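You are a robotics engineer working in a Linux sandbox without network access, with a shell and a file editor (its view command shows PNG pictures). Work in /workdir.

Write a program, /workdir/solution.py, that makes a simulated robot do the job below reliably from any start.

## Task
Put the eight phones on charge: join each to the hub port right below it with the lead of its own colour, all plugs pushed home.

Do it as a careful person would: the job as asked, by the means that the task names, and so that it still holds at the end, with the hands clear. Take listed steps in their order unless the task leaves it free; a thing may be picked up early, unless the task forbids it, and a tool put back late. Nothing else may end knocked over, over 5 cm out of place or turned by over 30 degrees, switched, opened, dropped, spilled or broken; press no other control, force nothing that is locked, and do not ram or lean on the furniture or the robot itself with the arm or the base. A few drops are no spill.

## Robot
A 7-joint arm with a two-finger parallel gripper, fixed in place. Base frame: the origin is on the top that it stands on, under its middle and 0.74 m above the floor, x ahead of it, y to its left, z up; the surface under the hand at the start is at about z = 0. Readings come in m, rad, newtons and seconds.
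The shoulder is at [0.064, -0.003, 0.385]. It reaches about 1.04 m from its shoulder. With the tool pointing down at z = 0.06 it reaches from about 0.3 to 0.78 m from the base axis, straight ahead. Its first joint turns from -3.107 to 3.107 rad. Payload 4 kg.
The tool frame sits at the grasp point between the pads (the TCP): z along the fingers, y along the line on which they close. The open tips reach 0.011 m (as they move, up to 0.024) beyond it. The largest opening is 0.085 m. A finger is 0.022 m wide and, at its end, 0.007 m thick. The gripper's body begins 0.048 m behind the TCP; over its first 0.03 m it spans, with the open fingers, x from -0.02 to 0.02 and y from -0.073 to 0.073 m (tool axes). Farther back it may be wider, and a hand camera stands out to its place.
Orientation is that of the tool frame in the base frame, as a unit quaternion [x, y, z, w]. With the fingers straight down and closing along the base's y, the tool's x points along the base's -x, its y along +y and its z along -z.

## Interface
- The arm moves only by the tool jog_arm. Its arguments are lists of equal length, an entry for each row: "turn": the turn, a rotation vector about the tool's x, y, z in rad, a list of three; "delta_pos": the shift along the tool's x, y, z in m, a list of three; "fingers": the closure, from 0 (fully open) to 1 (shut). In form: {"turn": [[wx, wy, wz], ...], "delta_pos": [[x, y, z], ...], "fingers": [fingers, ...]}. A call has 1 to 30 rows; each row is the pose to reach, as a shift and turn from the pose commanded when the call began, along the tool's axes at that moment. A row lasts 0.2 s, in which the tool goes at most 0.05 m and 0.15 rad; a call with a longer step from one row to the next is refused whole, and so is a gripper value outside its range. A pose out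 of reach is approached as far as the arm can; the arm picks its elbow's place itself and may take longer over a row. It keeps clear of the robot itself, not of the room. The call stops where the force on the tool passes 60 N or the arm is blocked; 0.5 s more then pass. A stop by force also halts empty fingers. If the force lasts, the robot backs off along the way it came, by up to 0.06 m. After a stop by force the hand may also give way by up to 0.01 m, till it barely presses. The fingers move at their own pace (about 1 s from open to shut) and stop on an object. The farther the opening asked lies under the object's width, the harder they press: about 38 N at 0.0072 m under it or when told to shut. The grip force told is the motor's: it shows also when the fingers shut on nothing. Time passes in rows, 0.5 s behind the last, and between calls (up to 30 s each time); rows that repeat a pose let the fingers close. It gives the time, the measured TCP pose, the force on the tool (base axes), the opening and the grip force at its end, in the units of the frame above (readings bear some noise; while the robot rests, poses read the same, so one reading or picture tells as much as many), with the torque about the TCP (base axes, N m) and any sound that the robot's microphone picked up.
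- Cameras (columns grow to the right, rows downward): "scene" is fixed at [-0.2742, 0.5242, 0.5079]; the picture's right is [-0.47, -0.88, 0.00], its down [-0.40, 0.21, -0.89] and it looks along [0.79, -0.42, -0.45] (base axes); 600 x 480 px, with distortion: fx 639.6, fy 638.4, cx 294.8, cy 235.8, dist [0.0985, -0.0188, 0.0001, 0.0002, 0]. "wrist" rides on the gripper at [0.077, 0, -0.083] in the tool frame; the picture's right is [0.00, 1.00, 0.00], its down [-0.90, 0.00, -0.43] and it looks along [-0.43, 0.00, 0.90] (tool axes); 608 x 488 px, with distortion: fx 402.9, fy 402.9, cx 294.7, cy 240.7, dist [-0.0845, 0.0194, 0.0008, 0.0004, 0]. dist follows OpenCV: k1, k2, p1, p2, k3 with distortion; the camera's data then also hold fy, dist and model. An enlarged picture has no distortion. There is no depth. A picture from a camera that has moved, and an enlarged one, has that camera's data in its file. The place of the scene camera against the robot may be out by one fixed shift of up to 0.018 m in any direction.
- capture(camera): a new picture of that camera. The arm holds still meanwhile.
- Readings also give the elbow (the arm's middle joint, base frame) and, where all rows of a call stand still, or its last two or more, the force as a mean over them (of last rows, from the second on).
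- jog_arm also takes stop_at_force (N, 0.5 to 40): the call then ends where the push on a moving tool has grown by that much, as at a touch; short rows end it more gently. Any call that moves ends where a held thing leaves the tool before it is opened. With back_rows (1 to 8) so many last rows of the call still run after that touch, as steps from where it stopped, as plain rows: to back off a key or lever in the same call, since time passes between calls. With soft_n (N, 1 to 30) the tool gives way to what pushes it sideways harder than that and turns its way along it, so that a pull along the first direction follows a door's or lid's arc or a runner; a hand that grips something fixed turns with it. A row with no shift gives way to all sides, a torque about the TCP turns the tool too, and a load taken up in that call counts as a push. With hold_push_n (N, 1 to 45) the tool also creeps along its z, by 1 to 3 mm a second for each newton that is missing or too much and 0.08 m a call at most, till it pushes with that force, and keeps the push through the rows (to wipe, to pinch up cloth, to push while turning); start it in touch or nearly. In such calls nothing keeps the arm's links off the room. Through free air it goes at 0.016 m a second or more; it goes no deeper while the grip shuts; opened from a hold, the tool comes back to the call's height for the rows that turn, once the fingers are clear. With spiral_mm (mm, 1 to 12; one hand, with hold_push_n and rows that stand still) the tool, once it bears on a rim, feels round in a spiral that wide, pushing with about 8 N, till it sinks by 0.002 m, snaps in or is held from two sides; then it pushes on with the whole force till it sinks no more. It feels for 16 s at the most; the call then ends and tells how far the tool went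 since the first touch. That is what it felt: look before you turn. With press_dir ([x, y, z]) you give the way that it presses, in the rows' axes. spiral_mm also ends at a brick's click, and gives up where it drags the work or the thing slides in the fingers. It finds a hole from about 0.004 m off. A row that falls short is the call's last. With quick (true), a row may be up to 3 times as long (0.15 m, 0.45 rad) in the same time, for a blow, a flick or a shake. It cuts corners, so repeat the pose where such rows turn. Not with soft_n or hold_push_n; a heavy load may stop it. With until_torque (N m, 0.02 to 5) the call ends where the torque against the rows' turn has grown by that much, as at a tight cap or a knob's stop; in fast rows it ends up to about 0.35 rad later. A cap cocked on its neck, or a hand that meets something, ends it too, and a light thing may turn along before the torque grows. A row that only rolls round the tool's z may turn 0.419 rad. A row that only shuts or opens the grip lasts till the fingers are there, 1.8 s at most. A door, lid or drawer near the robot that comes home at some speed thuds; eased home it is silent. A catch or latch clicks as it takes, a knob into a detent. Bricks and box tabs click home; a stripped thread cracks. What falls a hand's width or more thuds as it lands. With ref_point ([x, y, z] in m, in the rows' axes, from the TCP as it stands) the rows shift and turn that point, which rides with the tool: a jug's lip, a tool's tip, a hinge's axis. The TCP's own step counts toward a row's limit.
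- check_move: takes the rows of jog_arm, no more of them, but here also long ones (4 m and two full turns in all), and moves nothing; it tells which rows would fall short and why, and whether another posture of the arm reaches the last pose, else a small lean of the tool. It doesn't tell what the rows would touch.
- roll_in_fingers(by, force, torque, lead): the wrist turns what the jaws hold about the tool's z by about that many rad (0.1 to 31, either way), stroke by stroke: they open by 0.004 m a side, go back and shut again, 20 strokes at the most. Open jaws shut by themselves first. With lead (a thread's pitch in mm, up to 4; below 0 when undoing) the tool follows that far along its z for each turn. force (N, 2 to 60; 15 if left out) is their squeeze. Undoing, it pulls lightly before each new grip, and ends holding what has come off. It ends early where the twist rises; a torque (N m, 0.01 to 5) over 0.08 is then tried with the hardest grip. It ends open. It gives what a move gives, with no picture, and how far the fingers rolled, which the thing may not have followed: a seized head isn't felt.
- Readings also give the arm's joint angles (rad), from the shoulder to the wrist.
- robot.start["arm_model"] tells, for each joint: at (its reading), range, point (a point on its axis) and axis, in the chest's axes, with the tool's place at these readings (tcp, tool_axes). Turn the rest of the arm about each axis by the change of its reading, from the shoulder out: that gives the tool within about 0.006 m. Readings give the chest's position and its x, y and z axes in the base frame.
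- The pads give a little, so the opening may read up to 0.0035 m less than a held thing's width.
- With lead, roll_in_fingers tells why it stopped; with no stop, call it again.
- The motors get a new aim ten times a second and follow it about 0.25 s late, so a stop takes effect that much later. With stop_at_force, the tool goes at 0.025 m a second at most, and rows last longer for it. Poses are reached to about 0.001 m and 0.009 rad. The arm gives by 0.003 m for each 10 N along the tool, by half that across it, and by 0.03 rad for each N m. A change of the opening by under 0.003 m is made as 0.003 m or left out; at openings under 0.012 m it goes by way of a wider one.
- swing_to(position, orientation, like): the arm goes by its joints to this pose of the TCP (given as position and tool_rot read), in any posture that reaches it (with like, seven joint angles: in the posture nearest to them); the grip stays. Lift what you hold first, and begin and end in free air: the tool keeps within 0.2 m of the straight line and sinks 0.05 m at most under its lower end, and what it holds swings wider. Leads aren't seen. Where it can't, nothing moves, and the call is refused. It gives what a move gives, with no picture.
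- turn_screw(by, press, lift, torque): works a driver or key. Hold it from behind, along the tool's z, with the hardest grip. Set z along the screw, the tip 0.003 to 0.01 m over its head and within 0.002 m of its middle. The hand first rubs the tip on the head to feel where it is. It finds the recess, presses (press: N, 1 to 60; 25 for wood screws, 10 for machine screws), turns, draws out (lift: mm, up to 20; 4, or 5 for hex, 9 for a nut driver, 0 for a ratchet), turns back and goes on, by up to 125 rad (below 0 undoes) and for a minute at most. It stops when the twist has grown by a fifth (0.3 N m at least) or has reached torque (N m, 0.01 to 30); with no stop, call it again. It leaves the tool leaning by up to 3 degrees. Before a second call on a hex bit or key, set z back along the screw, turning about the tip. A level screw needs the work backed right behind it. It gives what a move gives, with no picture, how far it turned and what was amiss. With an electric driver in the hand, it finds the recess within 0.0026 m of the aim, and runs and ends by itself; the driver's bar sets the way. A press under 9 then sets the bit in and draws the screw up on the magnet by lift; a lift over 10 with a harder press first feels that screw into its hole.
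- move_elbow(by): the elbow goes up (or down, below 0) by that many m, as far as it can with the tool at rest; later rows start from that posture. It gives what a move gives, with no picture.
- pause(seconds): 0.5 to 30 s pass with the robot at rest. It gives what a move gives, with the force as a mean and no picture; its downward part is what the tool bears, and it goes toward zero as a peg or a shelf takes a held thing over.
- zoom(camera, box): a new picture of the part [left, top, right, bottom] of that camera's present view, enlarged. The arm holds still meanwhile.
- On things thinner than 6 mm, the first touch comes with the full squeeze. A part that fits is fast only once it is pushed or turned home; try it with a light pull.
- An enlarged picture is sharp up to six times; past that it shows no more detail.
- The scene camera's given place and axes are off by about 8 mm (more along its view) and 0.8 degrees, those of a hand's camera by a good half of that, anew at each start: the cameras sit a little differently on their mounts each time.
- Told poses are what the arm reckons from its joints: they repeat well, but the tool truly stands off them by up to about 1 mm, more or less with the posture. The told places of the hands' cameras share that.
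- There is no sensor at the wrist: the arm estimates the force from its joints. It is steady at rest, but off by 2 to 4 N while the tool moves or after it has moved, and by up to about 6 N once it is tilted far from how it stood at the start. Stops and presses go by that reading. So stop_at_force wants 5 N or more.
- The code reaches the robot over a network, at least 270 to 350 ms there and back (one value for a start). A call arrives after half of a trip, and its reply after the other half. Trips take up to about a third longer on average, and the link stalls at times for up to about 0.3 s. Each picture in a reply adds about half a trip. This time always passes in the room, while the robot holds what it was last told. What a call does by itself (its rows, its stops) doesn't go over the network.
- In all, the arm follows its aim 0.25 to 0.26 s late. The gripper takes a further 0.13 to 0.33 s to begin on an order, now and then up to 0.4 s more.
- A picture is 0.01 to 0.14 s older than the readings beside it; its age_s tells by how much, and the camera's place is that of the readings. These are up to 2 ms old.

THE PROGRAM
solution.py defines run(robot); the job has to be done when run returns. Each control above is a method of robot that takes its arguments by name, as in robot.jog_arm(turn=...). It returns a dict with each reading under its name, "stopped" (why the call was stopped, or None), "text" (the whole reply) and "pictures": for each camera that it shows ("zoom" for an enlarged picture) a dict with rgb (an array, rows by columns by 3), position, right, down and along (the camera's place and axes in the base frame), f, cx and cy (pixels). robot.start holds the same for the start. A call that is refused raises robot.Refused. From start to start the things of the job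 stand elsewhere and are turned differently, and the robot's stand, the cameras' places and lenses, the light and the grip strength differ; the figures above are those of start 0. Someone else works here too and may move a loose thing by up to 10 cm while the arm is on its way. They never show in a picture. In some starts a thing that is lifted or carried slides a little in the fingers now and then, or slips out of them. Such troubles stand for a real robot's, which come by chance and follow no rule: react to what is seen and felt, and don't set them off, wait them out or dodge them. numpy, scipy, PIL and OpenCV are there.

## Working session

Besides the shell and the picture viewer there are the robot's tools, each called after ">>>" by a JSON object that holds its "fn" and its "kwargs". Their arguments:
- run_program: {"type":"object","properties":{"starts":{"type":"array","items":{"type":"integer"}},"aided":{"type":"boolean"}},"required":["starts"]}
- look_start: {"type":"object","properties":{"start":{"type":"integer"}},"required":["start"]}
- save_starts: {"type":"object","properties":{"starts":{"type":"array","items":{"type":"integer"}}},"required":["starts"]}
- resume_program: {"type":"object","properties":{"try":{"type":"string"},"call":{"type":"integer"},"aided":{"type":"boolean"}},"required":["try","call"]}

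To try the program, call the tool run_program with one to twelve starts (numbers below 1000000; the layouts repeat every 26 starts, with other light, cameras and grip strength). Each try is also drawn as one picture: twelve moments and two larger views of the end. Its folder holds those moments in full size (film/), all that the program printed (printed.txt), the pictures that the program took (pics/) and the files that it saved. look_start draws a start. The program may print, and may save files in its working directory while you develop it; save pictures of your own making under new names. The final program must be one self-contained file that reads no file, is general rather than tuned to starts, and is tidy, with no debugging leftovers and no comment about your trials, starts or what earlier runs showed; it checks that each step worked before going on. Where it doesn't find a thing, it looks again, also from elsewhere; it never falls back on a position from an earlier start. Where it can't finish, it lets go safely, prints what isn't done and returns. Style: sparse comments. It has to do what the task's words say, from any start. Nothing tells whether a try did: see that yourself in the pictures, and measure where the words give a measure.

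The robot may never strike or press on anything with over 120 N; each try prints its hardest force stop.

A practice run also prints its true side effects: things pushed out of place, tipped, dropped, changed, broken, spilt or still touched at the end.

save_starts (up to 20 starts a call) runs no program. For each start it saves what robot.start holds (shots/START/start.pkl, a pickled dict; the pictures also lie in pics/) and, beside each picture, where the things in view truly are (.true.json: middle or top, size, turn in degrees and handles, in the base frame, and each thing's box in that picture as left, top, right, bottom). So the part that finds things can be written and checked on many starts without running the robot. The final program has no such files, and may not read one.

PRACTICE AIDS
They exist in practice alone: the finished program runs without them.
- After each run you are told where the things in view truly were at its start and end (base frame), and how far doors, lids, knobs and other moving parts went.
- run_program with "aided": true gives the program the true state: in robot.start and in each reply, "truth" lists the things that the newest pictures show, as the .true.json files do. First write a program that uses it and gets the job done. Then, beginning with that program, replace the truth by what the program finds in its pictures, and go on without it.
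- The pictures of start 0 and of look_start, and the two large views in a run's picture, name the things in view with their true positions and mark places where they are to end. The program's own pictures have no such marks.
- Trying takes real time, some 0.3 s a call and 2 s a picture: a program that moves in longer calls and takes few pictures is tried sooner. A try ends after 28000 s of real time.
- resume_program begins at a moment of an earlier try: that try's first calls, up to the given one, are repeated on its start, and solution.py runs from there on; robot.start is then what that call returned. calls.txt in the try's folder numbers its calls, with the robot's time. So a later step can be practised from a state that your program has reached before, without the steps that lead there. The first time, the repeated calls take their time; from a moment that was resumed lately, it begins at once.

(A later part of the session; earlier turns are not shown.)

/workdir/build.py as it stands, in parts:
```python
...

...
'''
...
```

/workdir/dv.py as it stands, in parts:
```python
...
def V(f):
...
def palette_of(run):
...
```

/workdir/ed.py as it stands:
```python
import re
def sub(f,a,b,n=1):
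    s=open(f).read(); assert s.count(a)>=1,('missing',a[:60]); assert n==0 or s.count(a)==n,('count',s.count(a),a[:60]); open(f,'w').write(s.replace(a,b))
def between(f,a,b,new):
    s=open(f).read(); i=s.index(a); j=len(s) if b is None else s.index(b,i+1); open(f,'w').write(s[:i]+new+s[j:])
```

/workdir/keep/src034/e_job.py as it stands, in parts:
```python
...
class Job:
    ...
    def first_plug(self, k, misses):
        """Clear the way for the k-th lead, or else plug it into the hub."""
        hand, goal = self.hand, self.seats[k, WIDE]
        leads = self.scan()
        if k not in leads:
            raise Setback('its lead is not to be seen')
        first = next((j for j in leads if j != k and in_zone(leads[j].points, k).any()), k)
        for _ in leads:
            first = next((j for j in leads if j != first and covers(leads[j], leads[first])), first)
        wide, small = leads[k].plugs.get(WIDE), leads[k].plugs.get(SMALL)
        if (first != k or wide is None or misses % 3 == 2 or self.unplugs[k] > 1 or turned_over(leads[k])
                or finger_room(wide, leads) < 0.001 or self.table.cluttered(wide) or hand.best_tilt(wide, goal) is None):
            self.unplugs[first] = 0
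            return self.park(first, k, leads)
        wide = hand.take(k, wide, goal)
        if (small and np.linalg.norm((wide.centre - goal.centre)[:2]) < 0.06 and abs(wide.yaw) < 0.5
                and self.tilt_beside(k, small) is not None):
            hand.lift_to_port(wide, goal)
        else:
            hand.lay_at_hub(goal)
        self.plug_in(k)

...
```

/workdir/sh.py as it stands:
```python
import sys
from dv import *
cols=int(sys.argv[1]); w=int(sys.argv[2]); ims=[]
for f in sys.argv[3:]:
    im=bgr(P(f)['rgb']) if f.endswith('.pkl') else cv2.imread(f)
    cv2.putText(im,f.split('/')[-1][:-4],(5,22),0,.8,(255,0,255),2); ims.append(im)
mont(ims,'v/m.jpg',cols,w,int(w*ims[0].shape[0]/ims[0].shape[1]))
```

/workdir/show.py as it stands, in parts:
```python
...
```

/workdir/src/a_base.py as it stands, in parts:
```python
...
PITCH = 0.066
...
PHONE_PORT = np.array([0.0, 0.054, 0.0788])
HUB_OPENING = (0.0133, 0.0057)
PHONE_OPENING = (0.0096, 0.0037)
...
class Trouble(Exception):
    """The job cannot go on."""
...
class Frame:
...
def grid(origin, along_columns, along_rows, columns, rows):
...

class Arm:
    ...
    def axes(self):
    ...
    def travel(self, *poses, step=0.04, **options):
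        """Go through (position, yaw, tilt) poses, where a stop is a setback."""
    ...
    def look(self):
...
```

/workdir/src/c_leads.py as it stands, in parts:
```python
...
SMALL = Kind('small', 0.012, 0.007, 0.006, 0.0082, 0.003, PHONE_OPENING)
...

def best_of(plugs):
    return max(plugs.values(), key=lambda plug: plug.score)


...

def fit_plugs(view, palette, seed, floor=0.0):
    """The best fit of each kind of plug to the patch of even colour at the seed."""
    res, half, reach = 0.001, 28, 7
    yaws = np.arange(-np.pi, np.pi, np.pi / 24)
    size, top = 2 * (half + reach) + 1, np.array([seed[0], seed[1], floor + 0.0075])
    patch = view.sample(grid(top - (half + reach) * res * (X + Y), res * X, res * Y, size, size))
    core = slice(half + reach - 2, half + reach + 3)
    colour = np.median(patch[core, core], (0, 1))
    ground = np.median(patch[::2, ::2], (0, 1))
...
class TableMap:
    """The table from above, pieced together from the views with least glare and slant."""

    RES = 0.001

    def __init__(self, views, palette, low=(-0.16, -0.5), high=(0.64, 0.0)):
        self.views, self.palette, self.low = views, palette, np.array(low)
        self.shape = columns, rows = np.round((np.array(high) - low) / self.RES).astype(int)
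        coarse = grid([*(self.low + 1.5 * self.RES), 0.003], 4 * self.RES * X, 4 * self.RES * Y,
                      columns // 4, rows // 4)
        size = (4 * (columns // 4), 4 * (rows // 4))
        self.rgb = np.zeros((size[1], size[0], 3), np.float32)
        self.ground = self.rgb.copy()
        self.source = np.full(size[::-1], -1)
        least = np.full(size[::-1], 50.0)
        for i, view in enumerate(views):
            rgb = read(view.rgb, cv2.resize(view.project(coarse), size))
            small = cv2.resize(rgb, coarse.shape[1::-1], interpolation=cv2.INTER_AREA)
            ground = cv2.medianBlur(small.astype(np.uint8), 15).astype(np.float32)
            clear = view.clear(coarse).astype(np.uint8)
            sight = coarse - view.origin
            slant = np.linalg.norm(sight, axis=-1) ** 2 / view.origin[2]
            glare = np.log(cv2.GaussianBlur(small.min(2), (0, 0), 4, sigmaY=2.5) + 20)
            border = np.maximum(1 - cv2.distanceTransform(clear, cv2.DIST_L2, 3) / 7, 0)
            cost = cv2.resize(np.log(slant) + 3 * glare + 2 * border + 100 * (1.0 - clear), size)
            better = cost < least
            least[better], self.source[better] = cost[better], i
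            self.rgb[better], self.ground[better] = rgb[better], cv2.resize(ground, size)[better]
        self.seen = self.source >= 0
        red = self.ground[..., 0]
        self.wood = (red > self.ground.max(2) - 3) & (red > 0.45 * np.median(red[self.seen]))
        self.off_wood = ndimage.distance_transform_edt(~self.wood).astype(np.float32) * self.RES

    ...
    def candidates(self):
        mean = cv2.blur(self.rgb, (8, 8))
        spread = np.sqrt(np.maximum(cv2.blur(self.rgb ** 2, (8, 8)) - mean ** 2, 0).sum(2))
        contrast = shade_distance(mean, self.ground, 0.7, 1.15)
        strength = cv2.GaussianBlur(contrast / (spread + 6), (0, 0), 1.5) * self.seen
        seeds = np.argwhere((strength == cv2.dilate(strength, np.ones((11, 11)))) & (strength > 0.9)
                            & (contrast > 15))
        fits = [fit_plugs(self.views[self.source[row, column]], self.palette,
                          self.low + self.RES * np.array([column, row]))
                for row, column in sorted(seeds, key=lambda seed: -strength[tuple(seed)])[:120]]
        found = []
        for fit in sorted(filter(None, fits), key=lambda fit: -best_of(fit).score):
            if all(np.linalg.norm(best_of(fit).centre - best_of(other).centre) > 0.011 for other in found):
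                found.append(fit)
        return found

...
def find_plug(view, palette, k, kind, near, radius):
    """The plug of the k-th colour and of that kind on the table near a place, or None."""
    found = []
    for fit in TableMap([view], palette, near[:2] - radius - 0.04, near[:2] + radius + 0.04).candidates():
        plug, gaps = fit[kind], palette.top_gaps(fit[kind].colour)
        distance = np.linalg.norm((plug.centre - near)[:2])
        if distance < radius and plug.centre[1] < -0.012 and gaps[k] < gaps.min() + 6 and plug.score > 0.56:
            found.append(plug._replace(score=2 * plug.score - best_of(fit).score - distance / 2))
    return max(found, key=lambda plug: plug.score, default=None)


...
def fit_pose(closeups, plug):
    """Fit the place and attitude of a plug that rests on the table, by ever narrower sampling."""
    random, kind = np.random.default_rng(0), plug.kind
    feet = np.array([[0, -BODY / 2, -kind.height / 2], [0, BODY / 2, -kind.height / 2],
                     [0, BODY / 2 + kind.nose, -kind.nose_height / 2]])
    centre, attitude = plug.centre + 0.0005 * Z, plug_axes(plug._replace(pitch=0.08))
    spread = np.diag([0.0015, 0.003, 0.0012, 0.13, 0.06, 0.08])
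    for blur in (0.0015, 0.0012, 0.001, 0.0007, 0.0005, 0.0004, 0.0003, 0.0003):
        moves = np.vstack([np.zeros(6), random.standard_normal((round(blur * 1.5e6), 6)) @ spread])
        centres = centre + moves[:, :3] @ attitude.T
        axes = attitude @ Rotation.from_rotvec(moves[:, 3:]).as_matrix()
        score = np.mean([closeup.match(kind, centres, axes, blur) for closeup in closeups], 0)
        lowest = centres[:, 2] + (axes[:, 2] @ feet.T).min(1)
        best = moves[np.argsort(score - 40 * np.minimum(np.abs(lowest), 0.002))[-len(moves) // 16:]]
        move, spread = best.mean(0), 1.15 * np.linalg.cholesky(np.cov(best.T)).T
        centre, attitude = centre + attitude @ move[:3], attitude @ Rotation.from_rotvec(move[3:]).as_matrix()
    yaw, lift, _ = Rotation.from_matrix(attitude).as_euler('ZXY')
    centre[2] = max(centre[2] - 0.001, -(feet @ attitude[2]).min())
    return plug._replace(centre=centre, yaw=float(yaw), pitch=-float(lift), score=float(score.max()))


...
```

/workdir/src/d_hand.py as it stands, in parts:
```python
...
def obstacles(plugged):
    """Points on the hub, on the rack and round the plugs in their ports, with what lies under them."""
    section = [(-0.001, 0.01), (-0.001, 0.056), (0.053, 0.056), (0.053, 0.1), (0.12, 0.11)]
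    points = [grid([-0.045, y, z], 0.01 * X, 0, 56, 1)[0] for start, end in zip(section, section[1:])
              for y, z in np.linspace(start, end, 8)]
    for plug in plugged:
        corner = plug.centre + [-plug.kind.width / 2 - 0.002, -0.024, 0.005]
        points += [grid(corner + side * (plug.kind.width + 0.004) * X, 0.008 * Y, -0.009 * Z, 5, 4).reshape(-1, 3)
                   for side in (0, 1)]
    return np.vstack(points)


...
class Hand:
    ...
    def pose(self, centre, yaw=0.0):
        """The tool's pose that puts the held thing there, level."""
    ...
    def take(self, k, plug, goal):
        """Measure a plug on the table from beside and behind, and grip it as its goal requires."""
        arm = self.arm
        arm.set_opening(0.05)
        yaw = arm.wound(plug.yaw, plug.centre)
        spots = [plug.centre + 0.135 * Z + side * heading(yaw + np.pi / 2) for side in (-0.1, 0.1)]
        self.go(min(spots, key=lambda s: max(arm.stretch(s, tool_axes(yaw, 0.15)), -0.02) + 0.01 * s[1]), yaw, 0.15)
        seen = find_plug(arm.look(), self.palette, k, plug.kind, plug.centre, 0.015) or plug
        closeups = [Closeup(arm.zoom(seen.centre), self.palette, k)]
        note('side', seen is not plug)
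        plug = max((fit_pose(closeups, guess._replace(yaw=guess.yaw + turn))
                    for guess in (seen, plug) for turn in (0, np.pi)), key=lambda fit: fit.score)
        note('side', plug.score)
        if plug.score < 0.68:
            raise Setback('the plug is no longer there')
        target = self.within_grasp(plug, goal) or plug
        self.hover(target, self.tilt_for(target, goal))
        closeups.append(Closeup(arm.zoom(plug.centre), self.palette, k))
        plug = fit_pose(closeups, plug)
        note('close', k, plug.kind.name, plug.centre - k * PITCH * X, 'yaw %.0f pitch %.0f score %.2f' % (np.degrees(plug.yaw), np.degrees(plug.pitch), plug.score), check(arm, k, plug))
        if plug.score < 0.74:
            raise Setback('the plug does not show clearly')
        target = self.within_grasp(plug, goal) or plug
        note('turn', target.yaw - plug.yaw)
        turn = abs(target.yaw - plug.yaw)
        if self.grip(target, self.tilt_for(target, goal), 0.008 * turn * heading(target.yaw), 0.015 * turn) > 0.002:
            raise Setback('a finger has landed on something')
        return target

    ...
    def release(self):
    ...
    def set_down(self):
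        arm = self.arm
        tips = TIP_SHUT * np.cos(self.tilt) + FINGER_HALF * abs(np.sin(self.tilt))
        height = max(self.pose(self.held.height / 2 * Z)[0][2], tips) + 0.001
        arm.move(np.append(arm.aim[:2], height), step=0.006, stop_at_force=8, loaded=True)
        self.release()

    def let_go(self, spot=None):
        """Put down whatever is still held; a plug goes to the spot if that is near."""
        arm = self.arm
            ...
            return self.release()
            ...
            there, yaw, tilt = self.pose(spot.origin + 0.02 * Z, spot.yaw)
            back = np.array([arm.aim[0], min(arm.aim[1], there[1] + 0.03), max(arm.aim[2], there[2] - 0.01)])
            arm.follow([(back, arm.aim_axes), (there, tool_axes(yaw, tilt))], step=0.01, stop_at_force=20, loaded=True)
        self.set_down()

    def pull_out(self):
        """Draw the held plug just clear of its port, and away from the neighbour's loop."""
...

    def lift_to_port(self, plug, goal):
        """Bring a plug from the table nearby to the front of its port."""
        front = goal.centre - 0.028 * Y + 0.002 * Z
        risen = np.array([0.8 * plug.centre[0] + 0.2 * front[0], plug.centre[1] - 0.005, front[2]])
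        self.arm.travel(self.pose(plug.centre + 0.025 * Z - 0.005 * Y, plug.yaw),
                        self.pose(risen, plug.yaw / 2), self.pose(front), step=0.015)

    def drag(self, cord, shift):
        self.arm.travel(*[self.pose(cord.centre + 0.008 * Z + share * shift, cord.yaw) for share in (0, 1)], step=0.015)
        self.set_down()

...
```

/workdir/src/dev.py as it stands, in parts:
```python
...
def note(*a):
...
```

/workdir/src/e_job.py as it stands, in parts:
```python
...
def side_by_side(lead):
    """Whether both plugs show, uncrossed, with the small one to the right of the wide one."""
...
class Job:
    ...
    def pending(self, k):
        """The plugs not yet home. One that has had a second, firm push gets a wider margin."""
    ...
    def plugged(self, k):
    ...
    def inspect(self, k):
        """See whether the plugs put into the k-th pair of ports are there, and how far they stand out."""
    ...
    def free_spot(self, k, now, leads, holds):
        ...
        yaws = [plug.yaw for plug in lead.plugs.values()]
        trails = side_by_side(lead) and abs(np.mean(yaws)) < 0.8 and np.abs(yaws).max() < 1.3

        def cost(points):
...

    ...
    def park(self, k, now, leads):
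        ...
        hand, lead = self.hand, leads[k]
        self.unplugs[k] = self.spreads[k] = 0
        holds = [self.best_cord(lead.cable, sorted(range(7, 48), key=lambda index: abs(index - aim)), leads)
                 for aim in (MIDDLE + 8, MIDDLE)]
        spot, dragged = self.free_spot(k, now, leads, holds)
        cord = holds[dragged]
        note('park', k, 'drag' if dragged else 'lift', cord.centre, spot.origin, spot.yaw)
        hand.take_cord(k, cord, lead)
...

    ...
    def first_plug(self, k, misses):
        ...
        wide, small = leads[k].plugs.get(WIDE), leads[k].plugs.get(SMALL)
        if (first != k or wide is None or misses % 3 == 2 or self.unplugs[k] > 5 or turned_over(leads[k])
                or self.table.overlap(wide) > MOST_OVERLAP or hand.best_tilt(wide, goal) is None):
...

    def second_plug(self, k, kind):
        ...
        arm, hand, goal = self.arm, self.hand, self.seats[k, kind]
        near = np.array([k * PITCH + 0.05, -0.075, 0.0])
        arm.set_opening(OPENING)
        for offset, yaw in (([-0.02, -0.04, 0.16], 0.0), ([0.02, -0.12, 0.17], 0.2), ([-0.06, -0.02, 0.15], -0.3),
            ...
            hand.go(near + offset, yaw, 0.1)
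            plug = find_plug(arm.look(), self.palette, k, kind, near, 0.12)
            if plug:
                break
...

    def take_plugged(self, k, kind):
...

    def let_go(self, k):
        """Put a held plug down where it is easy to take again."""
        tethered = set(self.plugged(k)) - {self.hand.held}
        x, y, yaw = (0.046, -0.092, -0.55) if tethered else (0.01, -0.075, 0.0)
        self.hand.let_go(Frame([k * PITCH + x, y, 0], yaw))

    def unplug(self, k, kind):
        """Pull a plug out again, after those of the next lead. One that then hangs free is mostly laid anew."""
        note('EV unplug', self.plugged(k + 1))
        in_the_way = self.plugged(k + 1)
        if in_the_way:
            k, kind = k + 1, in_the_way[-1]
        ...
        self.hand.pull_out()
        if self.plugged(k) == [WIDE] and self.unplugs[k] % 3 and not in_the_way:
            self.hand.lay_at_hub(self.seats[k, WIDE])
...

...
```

View /workdir/v/m.jpg

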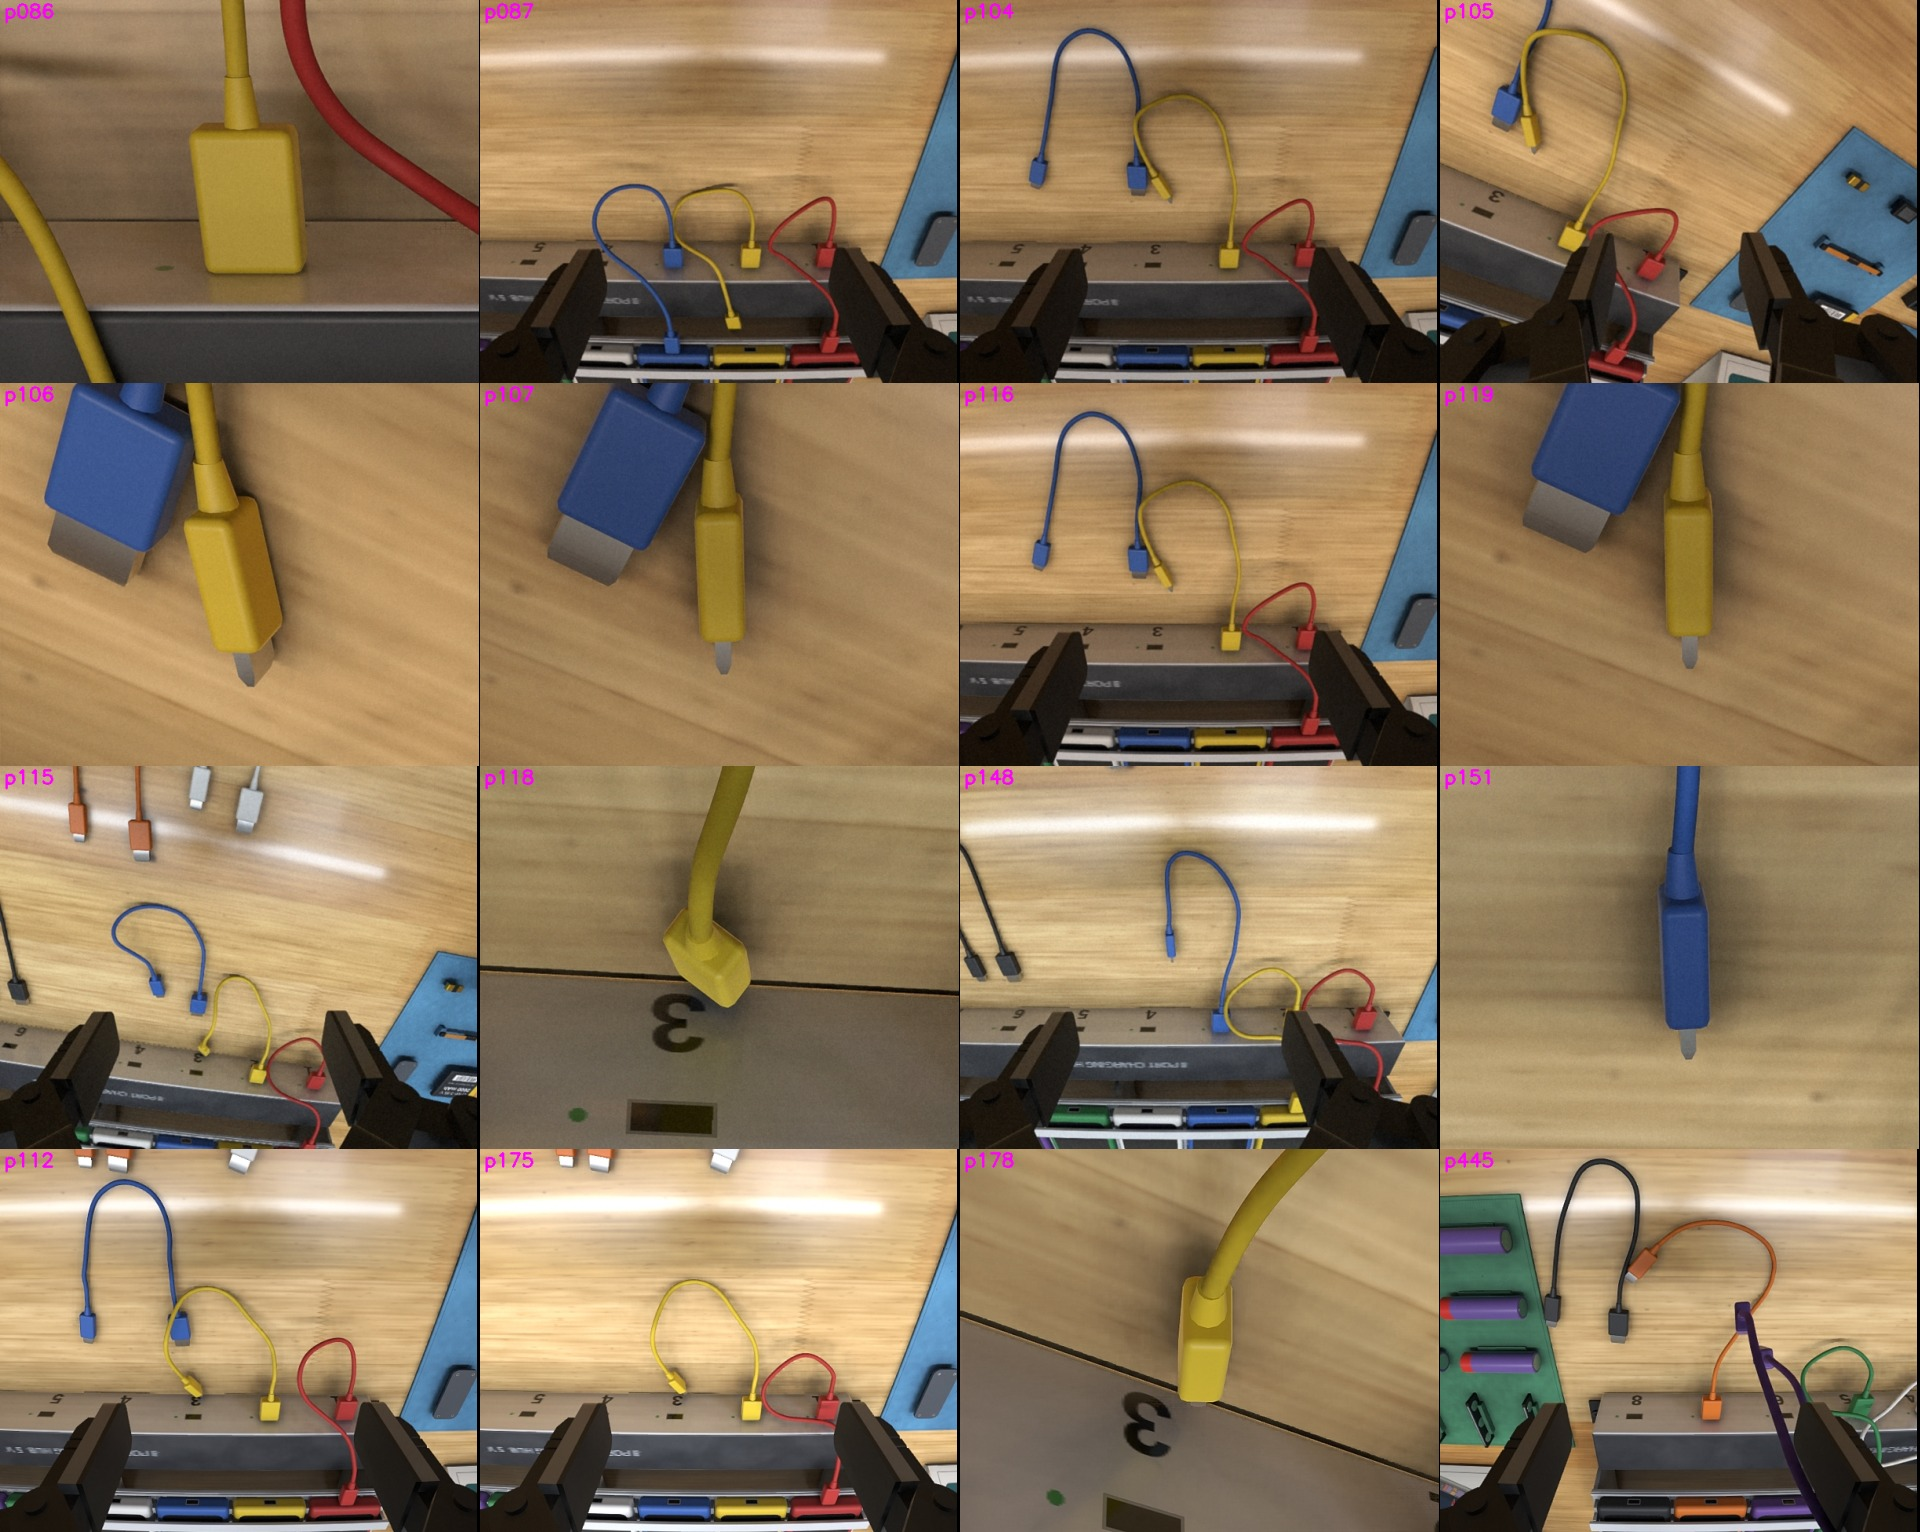

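```bash
cd /workdir && a=runs/040_start303; b=runs/040_start0; c=runs/040_start311; d=runs/040_start304; python3 sh.py 4 480 $a/p087.pkl $a/p089.pkl $a/p607.pkl $a/p609.pkl $b/p097.pkl $b/p099.pkl $b/p322.pkl $b/p324.pkl $c/p087.pkl $c/p089.pkl $c/p428.pkl $c/p430.pkl $d/p088.pkl $d/p090.pkl $d/p868.pkl $d/p870.pkl; grep -h "slip\|left the tool" -B3 -A14 runs/03[2-7]_*/log.txt | grep -A16 "grip small" | grep "left the tool\|close\|cannot" | cut -c1-110 | head -30
```

```text
[467|140]   ! jog_arm stopped in row 7: the held thing left the tool; the commanded pose is now the measured o
[467|140] SETBACK 4 stopped in row 7: the held thing left the tool; the commanded pose is now the measured one
[479|145] close 4 small [ 0.0925 -0.0712  0.0037] yaw -49 pitch -1 score 1.06 TRUE[1.  1.4 0.4] dyaw 0 tilt 90
[589|182] close 5 small [ 0.0551 -0.037   0.0038] yaw -11 pitch 2 score 1.00 no truth
[593|182]   ! jog_arm stopped in row 9: the held thing left the tool; the commanded pose is now the measured o
[593|182] SETBACK 5 stopped in row 9: the held thing left the tool; the commanded pose is now the measured one
[599|184] EV cannot (array([ 0.0216, -0.0184,  0.0035]), 0.35)
[650|205] close 5 wide [-0.0008 -0.0495  0.0056] yaw 2 pitch 9 score 0.98 no truth
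[1630|600]   ! jog_arm stopped in row 9: the held thing left the tool; the commanded pose is now the measured 
[1630|600] SETBACK 7 stopped in row 9: the held thing left the tool; the commanded pose is now the measured on
[1642|605] close 7 small [ 0.0962 -0.0677  0.0046] yaw -47 pitch -6 score 0.81 no truth
[301|106]   ! jog_arm stopped in row 9: the held thing left the tool; the commanded pose is now the measured o
[301|106] SETBACK 1 stopped in row 9: the held thing left the tool; the commanded pose is now the measured one
[312|111] close 1 small [ 0.0324 -0.0174  0.0039] yaw 16 pitch 2 score 1.02 
[373|107] close 3 small [ 0.0823 -0.077   0.0035] yaw -46 pitch 0 score 0.97 
[377|107]   ! jog_arm stopped in row 9: the held thing left the tool; the commanded pose is now the measured o
[377|107] SETBACK 3 stopped in row 9: the held thing left the tool; the commanded pose is now the measured one
[389|112] close 3 small [ 0.0797 -0.0473  0.0035] yaw -28 pitch 0 score 1.01 
[548|154] close 5 wide [ 0.1135 -0.1769  0.0042] yaw 9 pitch 1 score 1.00 
[552|154]   ! jog_arm stopped in row 5: the held thing left the tool; the commanded pose is now the measured o
[552|154] SETBACK 5 stopped in row 5: the held thing left the tool; the commanded pose is now the measured one
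[225|67]   ! jog_arm stopped in row 9: the held thing left the tool; the commanded pose is now the measured on
[225|67] SETBACK 1 stopped in row 9: the held thing left the tool; the commanded pose is now the measured one 
[236|72] close 1 small [ 0.0616 -0.0262  0.0036] yaw -9 pitch -0 score 1.04 
[223|67] close 1 small [ 0.0832 -0.0781  0.0035] yaw -46 pitch 0 score 1.07 
[227|67]   ! jog_arm stopped in row 7: the held thing left the tool; the commanded pose is now the measured on
[227|67] SETBACK 1 stopped in row 7: the held thing left the tool; the commanded pose is now the measured one 
[239|72] close 1 small [ 0.0926 -0.0722  0.0035] yaw -49 pitch -0 score 1.07 
[574|158] close 5 small [ 0.0814 -0.0718  0.0036] yaw -43 pitch 0 score 1.04 
[578|158]   ! jog_arm stopped in row 6: the held thing left the tool; the commanded pose is now the measured o
```

View /workdir/v/m.jpg

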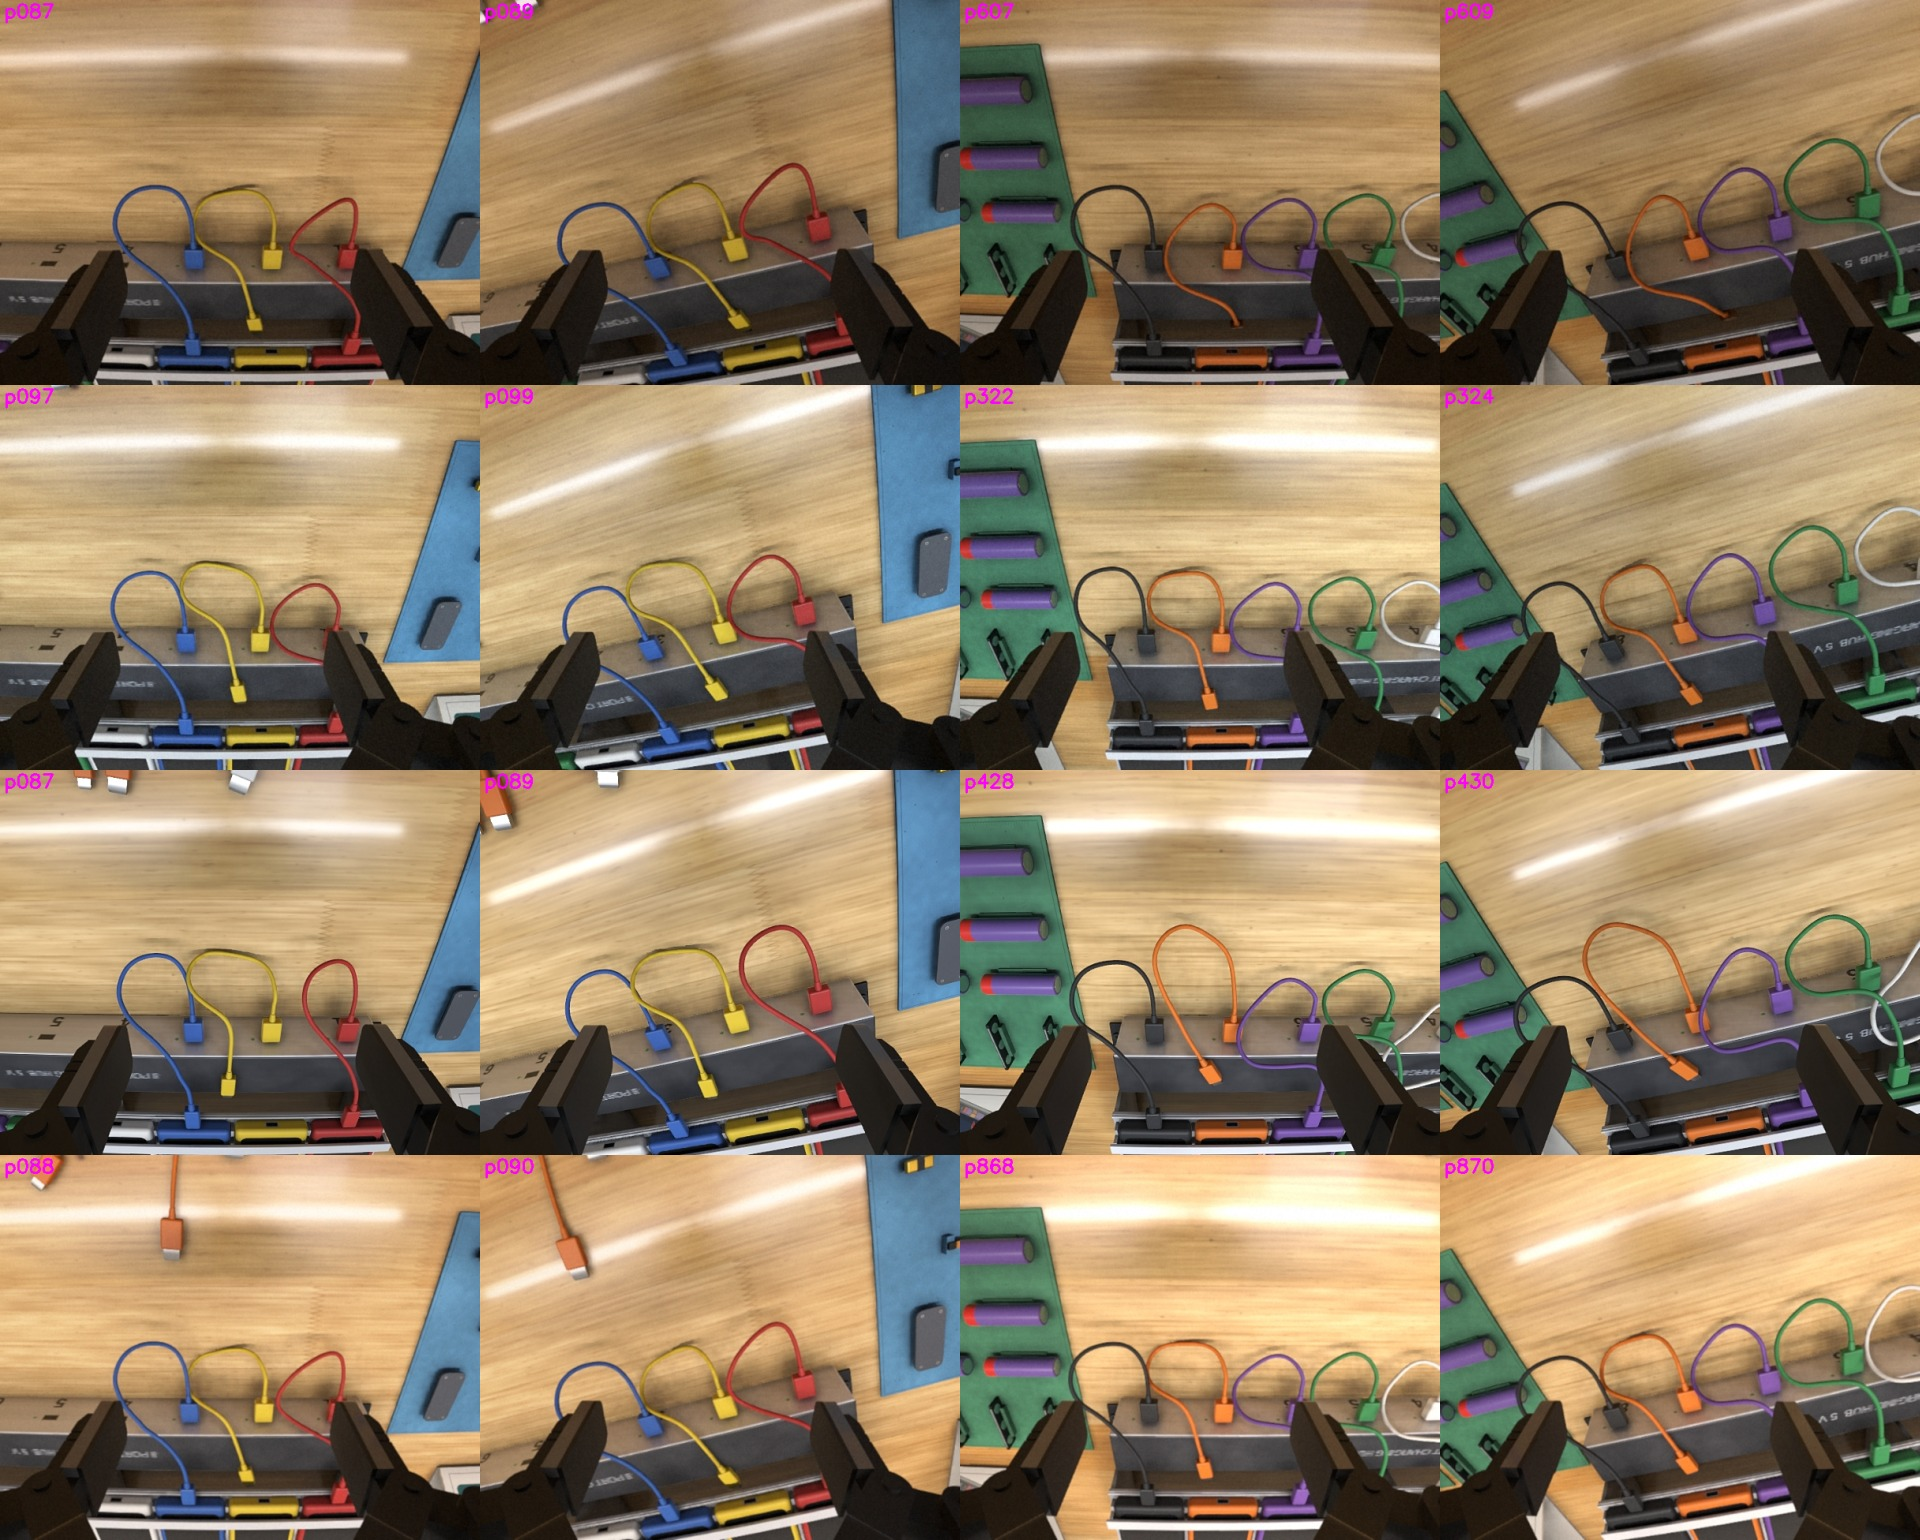

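```bash
cd /workdir && rm -rf keep/src040 && cp -r src keep/src040 && cat dv.py | head -40 && python3 - <<'E'
from ed import *
f='src/a_base.py'
sub(f,"HUB_OPENING = ","HUB_TOP = 0.051\nHUB_OPENING = ")
f='src/c_leads.py'
sub(f,'''def best_of(plugs):''','''def floor_at(point):
    return HUB_TOP if point[1] > 0 else 0.0


def best_of(plugs):''')
sub(f,"def fit_plugs(view, palette, seed, floor=0.0):","def fit_plugs(view, palette, seed, floor):")
sub(f,'''    """The table from above, pieced together from the views with least glare and slant."""''','''    """The table or the hub from above, pieced together from the views with least glare and slant."""''')
sub(f,'''        self.shape = columns, rows = np.round((np.array(high) - low) / self.RES).astype(int)
        coarse = grid([*(self.low + 1.5 * self.RES), 0.003], 4''','''        self.floor = floor_at(self.low + high)
        columns, rows = np.round((np.array(high) - low) / self.RES).astype(int)
        coarse = grid([*(self.low + 1.5 * self.RES), self.floor + 0.003], 4''')
sub(f,"self.low + self.RES * np.array([column, row]))","self.low + self.RES * np.array([column, row]), self.floor)")
sub(f,'''    """The plug of the k-th colour and of that kind on the table near a place, or None."""''','''    """The plug of the k-th colour and of that kind that lies near a place, or None."""''')
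sub(f,'''        if distance < radius and plug.centre[1] < -0.012 and gaps[k] < gaps.min() + 6 and plug.score > 0.56:
''','''        on_floor = plug.centre[1] > 0 if floor_at(near) else plug.centre[1] < -0.012
        if distance < radius and on_floor and gaps[k] < gaps.min() + 6 and plug.score > 0.56:
''')
sub(f,'''    """Fit the place and attitude of a plug that rests on the table, by ever narrower sampling."""
    random, kind = np.random.default_rng(0), plug.kind
''','''    """Fit the place and attitude of a plug that lies loose, by ever narrower sampling."""
    random, kind, floor = np.random.default_rng(0), plug.kind, floor_at(plug.centre)
''')
sub(f,"lowest = centres[:, 2] + (axes[:, 2] @ feet.T).min(1)","lowest = centres[:, 2] + (axes[:, 2] @ feet.T).min(1) - floor")
sub(f,"centre[2] = max(centre[2] - 0.001, -(feet @ attitude[2]).min())","centre[2] = max(centre[2] - 0.001, floor - (feet @ attitude[2]).min())")
E
grep -n "\.shape\b" src/*.py | grep "self.shape\|table.shape"; python3 build.py dev
```

```text
import pickle,glob,sys,numpy as np,cv2,time
from show import mont
np.set_printoptions(precision=4,suppress=True,linewidth=200)
for f in sorted(glob.glob('/workdir/src/[a-z]_*.py')): exec(compile(open(f).read(),f,'exec'))
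def note(*a): print(*a)
def P(f):
    p=pickle.load(open(f,'rb'))
    if 'png' in p: p['rgb']=cv2.imdecode(p.pop('png'),1)[:,:,::-1].copy()
    return p
def V(f):
    p=P(f); return View(p,Frame(*p['frame']),p['mount'])
def bgr(im): return np.clip(im,0,255).astype(np.uint8)[:,:,::-1].copy()
SC=[]
NAMES='red yellow blue white green purple orange black'.split()
def palette_of(run):
    al=sorted(glob.glob(run+'/p0*.pkl'))[:40]
    i=[j for j,f in enumerate(al) if np.abs(pickle.load(open(f,'rb'))['mount']).max()>0][0]; last=P(al[i])
    return Palette(phone_colours([View(P(f),Frame(*last['frame']),last['mount']) for f in al[i-10:i]],port_places(np.zeros(3))[8:]))
def draw(tm,leads,k=1.0):
    im=cv2.resize(bgr(tm.rgb),None,fx=k,fy=k)
    px=lambda p: np.round((tm.pixels(p)+.5)*k).astype(np.int32)
    for l in leads.values():
        for q,v in zip(px(l.cable),l.shown): cv2.circle(im,tuple(q),1,(255,255,0) if v>.4 else (255,0,255),-1)
        for p in l.plugs.values():
            R=turn_z(p.yaw); w=p.kind.width/2
            cv2.polylines(im,[px(p.centre+np.array([[-w,-.011,0],[w,-.011,0],[w,.011,0],[0,.02,0],[-w,.011,0]])@R.T)],True,(255,0,255) if p.kind is WIDE else (255,255,0),1)
    im=im[::-1].copy()
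    for j,l in leads.items():
        for p in l.plugs.values():
            q=px(p.centre); cv2.putText(im,'%s%.0f'%('RYBWGPOK'[j],p.score*100),(q[0]-14,im.shape[0]-q[1]-int(22*k)),0,.4,(0,0,0),1)
    return im
1623 lines
```

```bash
cd /workdir && cat > t20.py <<'E'
from dv import *
for s,cases in ((303,((1,87),(6,607))),(0,((1,97),(6,322))),(311,((1,87),(6,428))),(304,((1,88),(6,868)))):
    run='runs/040_start%d'%s; pal=palette_of(run)
    for k,n in cases:
        out=[]
        for i in range(4):
            p=find_plug(V('%s/p%03d.pkl'%(run,n+i)),pal,k,SMALL,np.array([k*PITCH+0.01,0.025,HUB_TOP]),0.04)
            out.append('-' if p is None else '(%.0f,%.0f) %.0f s%.2f'%((p.centre[0]-k*PITCH)*1000,p.centre[1]*1000,np.degrees(p.yaw),p.score))
        print(s,k,' | '.join(out))
E
python3 t20.py
```

```text
303 1 (14,44) 12 s0.65 | (14,46) 11 s0.57 | (14,49) 12 s0.69 | -
303 6 - | - | - | -
0 1 (20,31) 9 s0.79 | (19,31) 10 s0.75 | (20,31) 9 s0.79 | -
0 6 (10,40) 12 s0.73 | (10,41) 9 s0.71 | (10,40) 11 s0.77 | -
311 1 (37,32) -3 s0.75 | (37,33) -3 s0.76 | (37,32) -3 s0.77 | (36,32) -3 s0.78
311 6 (19,16) 26 s0.80 | (18,16) 27 s0.76 | (19,15) 26 s0.78 | -
304 1 (16,45) 13 s0.68 | (15,44) 15 s0.56 | (17,45) 12 s0.67 | -
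304 6 (16,39) 12 s0.75 | (15,39) 12 s0.68 | (17,39) 11 s0.76 | -
```

```bash
cd /workdir && python3 - <<'E'
from ed import *
f='src/d_hand.py'
sub(f,"    section = [(-0.001, 0.01), (-0.001, 0.056), (0.053, 0.056), (0.053, 0.1), (0.12, 0.11)]\n","    section = [(-0.001, 0.01), (-0.001, 0.056), (0.0, 0.049), (0.053, 0.049), (0.053, 0.1), (0.12, 0.11)]\n")
sub(f,'''        """Measure a plug on the table from beside and behind, and grip it as its goal requires."""''','''        """Measure a loose plug from beside and behind, and grip it as its goal requires."""''')
sub(f,'''        height = max(self.pose(self.held.height / 2 * Z)[0][2], tips) + 0.001
''','''        floor = floor_at(arm.position + arm.axes @ self.offset)
        height = floor + max(self.pose(self.held.height / 2 * Z)[0][2], tips) + 0.001
''')
sub(f,"min(arm.aim[1], there[1] + 0.03)","min(arm.aim[1] - 0.015, there[1] + 0.03)")
between(f,'    def lift_to_port','    def drag','''    def lift_to_port(self, plug, goal):
        """Bring a plug that lies nearby to the front of its port."""
        front = goal.centre - 0.028 * Y + 0.002 * Z
        x, y, z = plug.centre
        y = min(y - 0.005, front[1])
        self.arm.travel(self.pose([x, y, z + 0.025], plug.yaw),
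                        self.pose([0.8 * x + 0.2 * front[0], y, front[2]], plug.yaw / 2), self.pose(front), step=0.015)

''')
f='src/e_job.py'
sub(f,'''        near = np.array([k * PITCH + 0.05, -0.075, 0.0])
''','''        near, on_hub = np.array([[0.05, -0.075, 0.0], [0.01, 0.025, HUB_TOP]]) + k * PITCH * X
''')
sub(f,'''            plug = find_plug(arm.look(), self.palette, k, kind, near, 0.12)
''','''            view = arm.look()
            plug = (find_plug(view, self.palette, k, kind, near, 0.12)
                    or find_plug(view, self.palette, k, kind, on_hub, 0.04))
''')
between(f,'    def let_go','    def unplug','''    def let_go(self, k):
        """Put a held plug down where it lies flat and is easy to take again."""
        if not set(self.plugged(k)) - {self.hand.held}:
            place, yaw = [0.01, -0.075, 0.0], 0.0
        elif self.hand.held is SMALL and self.arm.aim[2] > HUB_TOP:
            place, yaw = [0.01, 0.015, HUB_TOP], 0.15
        else:
            place, yaw = [0.046, -0.092, 0.0], -0.55
        self.hand.let_go(Frame(place + k * PITCH * X, yaw))

''')
sub(f,'''One that then hangs free is mostly laid anew."""''','''The first time, a lead is laid anew at once."""''')
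sub(f,"self.unplugs[k] % 3 and not in_the_way","self.unplugs[k] == 1 and not in_the_way")
sub(f,"self.unplugs[k] > 5","self.unplugs[k] > 1")
sub(f,'''        trails = side_by_side(lead) and abs(np.mean(yaws)) < 0.8 and np.abs(yaws).max() < 1.3
''','''        trails = side_by_side(lead) and not self.unplugs[k] and max(abs(np.mean(yaws)), *np.abs(yaws) - 0.5) < 0.8
''')
sub(f,'''        self.unplugs[k] = self.spreads[k] = 0
        holds''','''        holds''')
sub(f,'''        cord = holds[dragged]
''','''        cord, self.unplugs[k], self.spreads[k] = holds[dragged], 0, 0
''')
E
cat > x10.py <<'E'
_n = Counter()
_connect = Job.connect
def connect(self, k):
    _connect(self, k)
    for j in {1: [0], 3: [2], 4: [3], 7: [6, 7]}.get(k, []):
        if not _n[j] and not self.pending(k) and not self.pending(j):
            _n[j] = 1
            note('EV sabotage', j)
            arm = self.arm
            try:
                self.take_plugged(j, SMALL)
                if j in (3, 7):
                    self.hand.pull_out(); self.let_go(j)
                else:
                    arm.travel((arm.position - 0.05 * Y + 0.015 * X, 0.0, self.hand.tilt), step=0.005)
            except Setback as s: note('SETBACK', s)
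            self.hand.release(); self.inspect(j)
            break
    if k == 6 and _n[6] and not _n[7] and not self.pending(6) and not self.pending(7): connect(self, 7)
    if self.arm.reading['clock'] > 3600: raise Trouble('time')
Job.connect = connect
E
python3 build.py dev x10.py
```

```text
1653 lines
```

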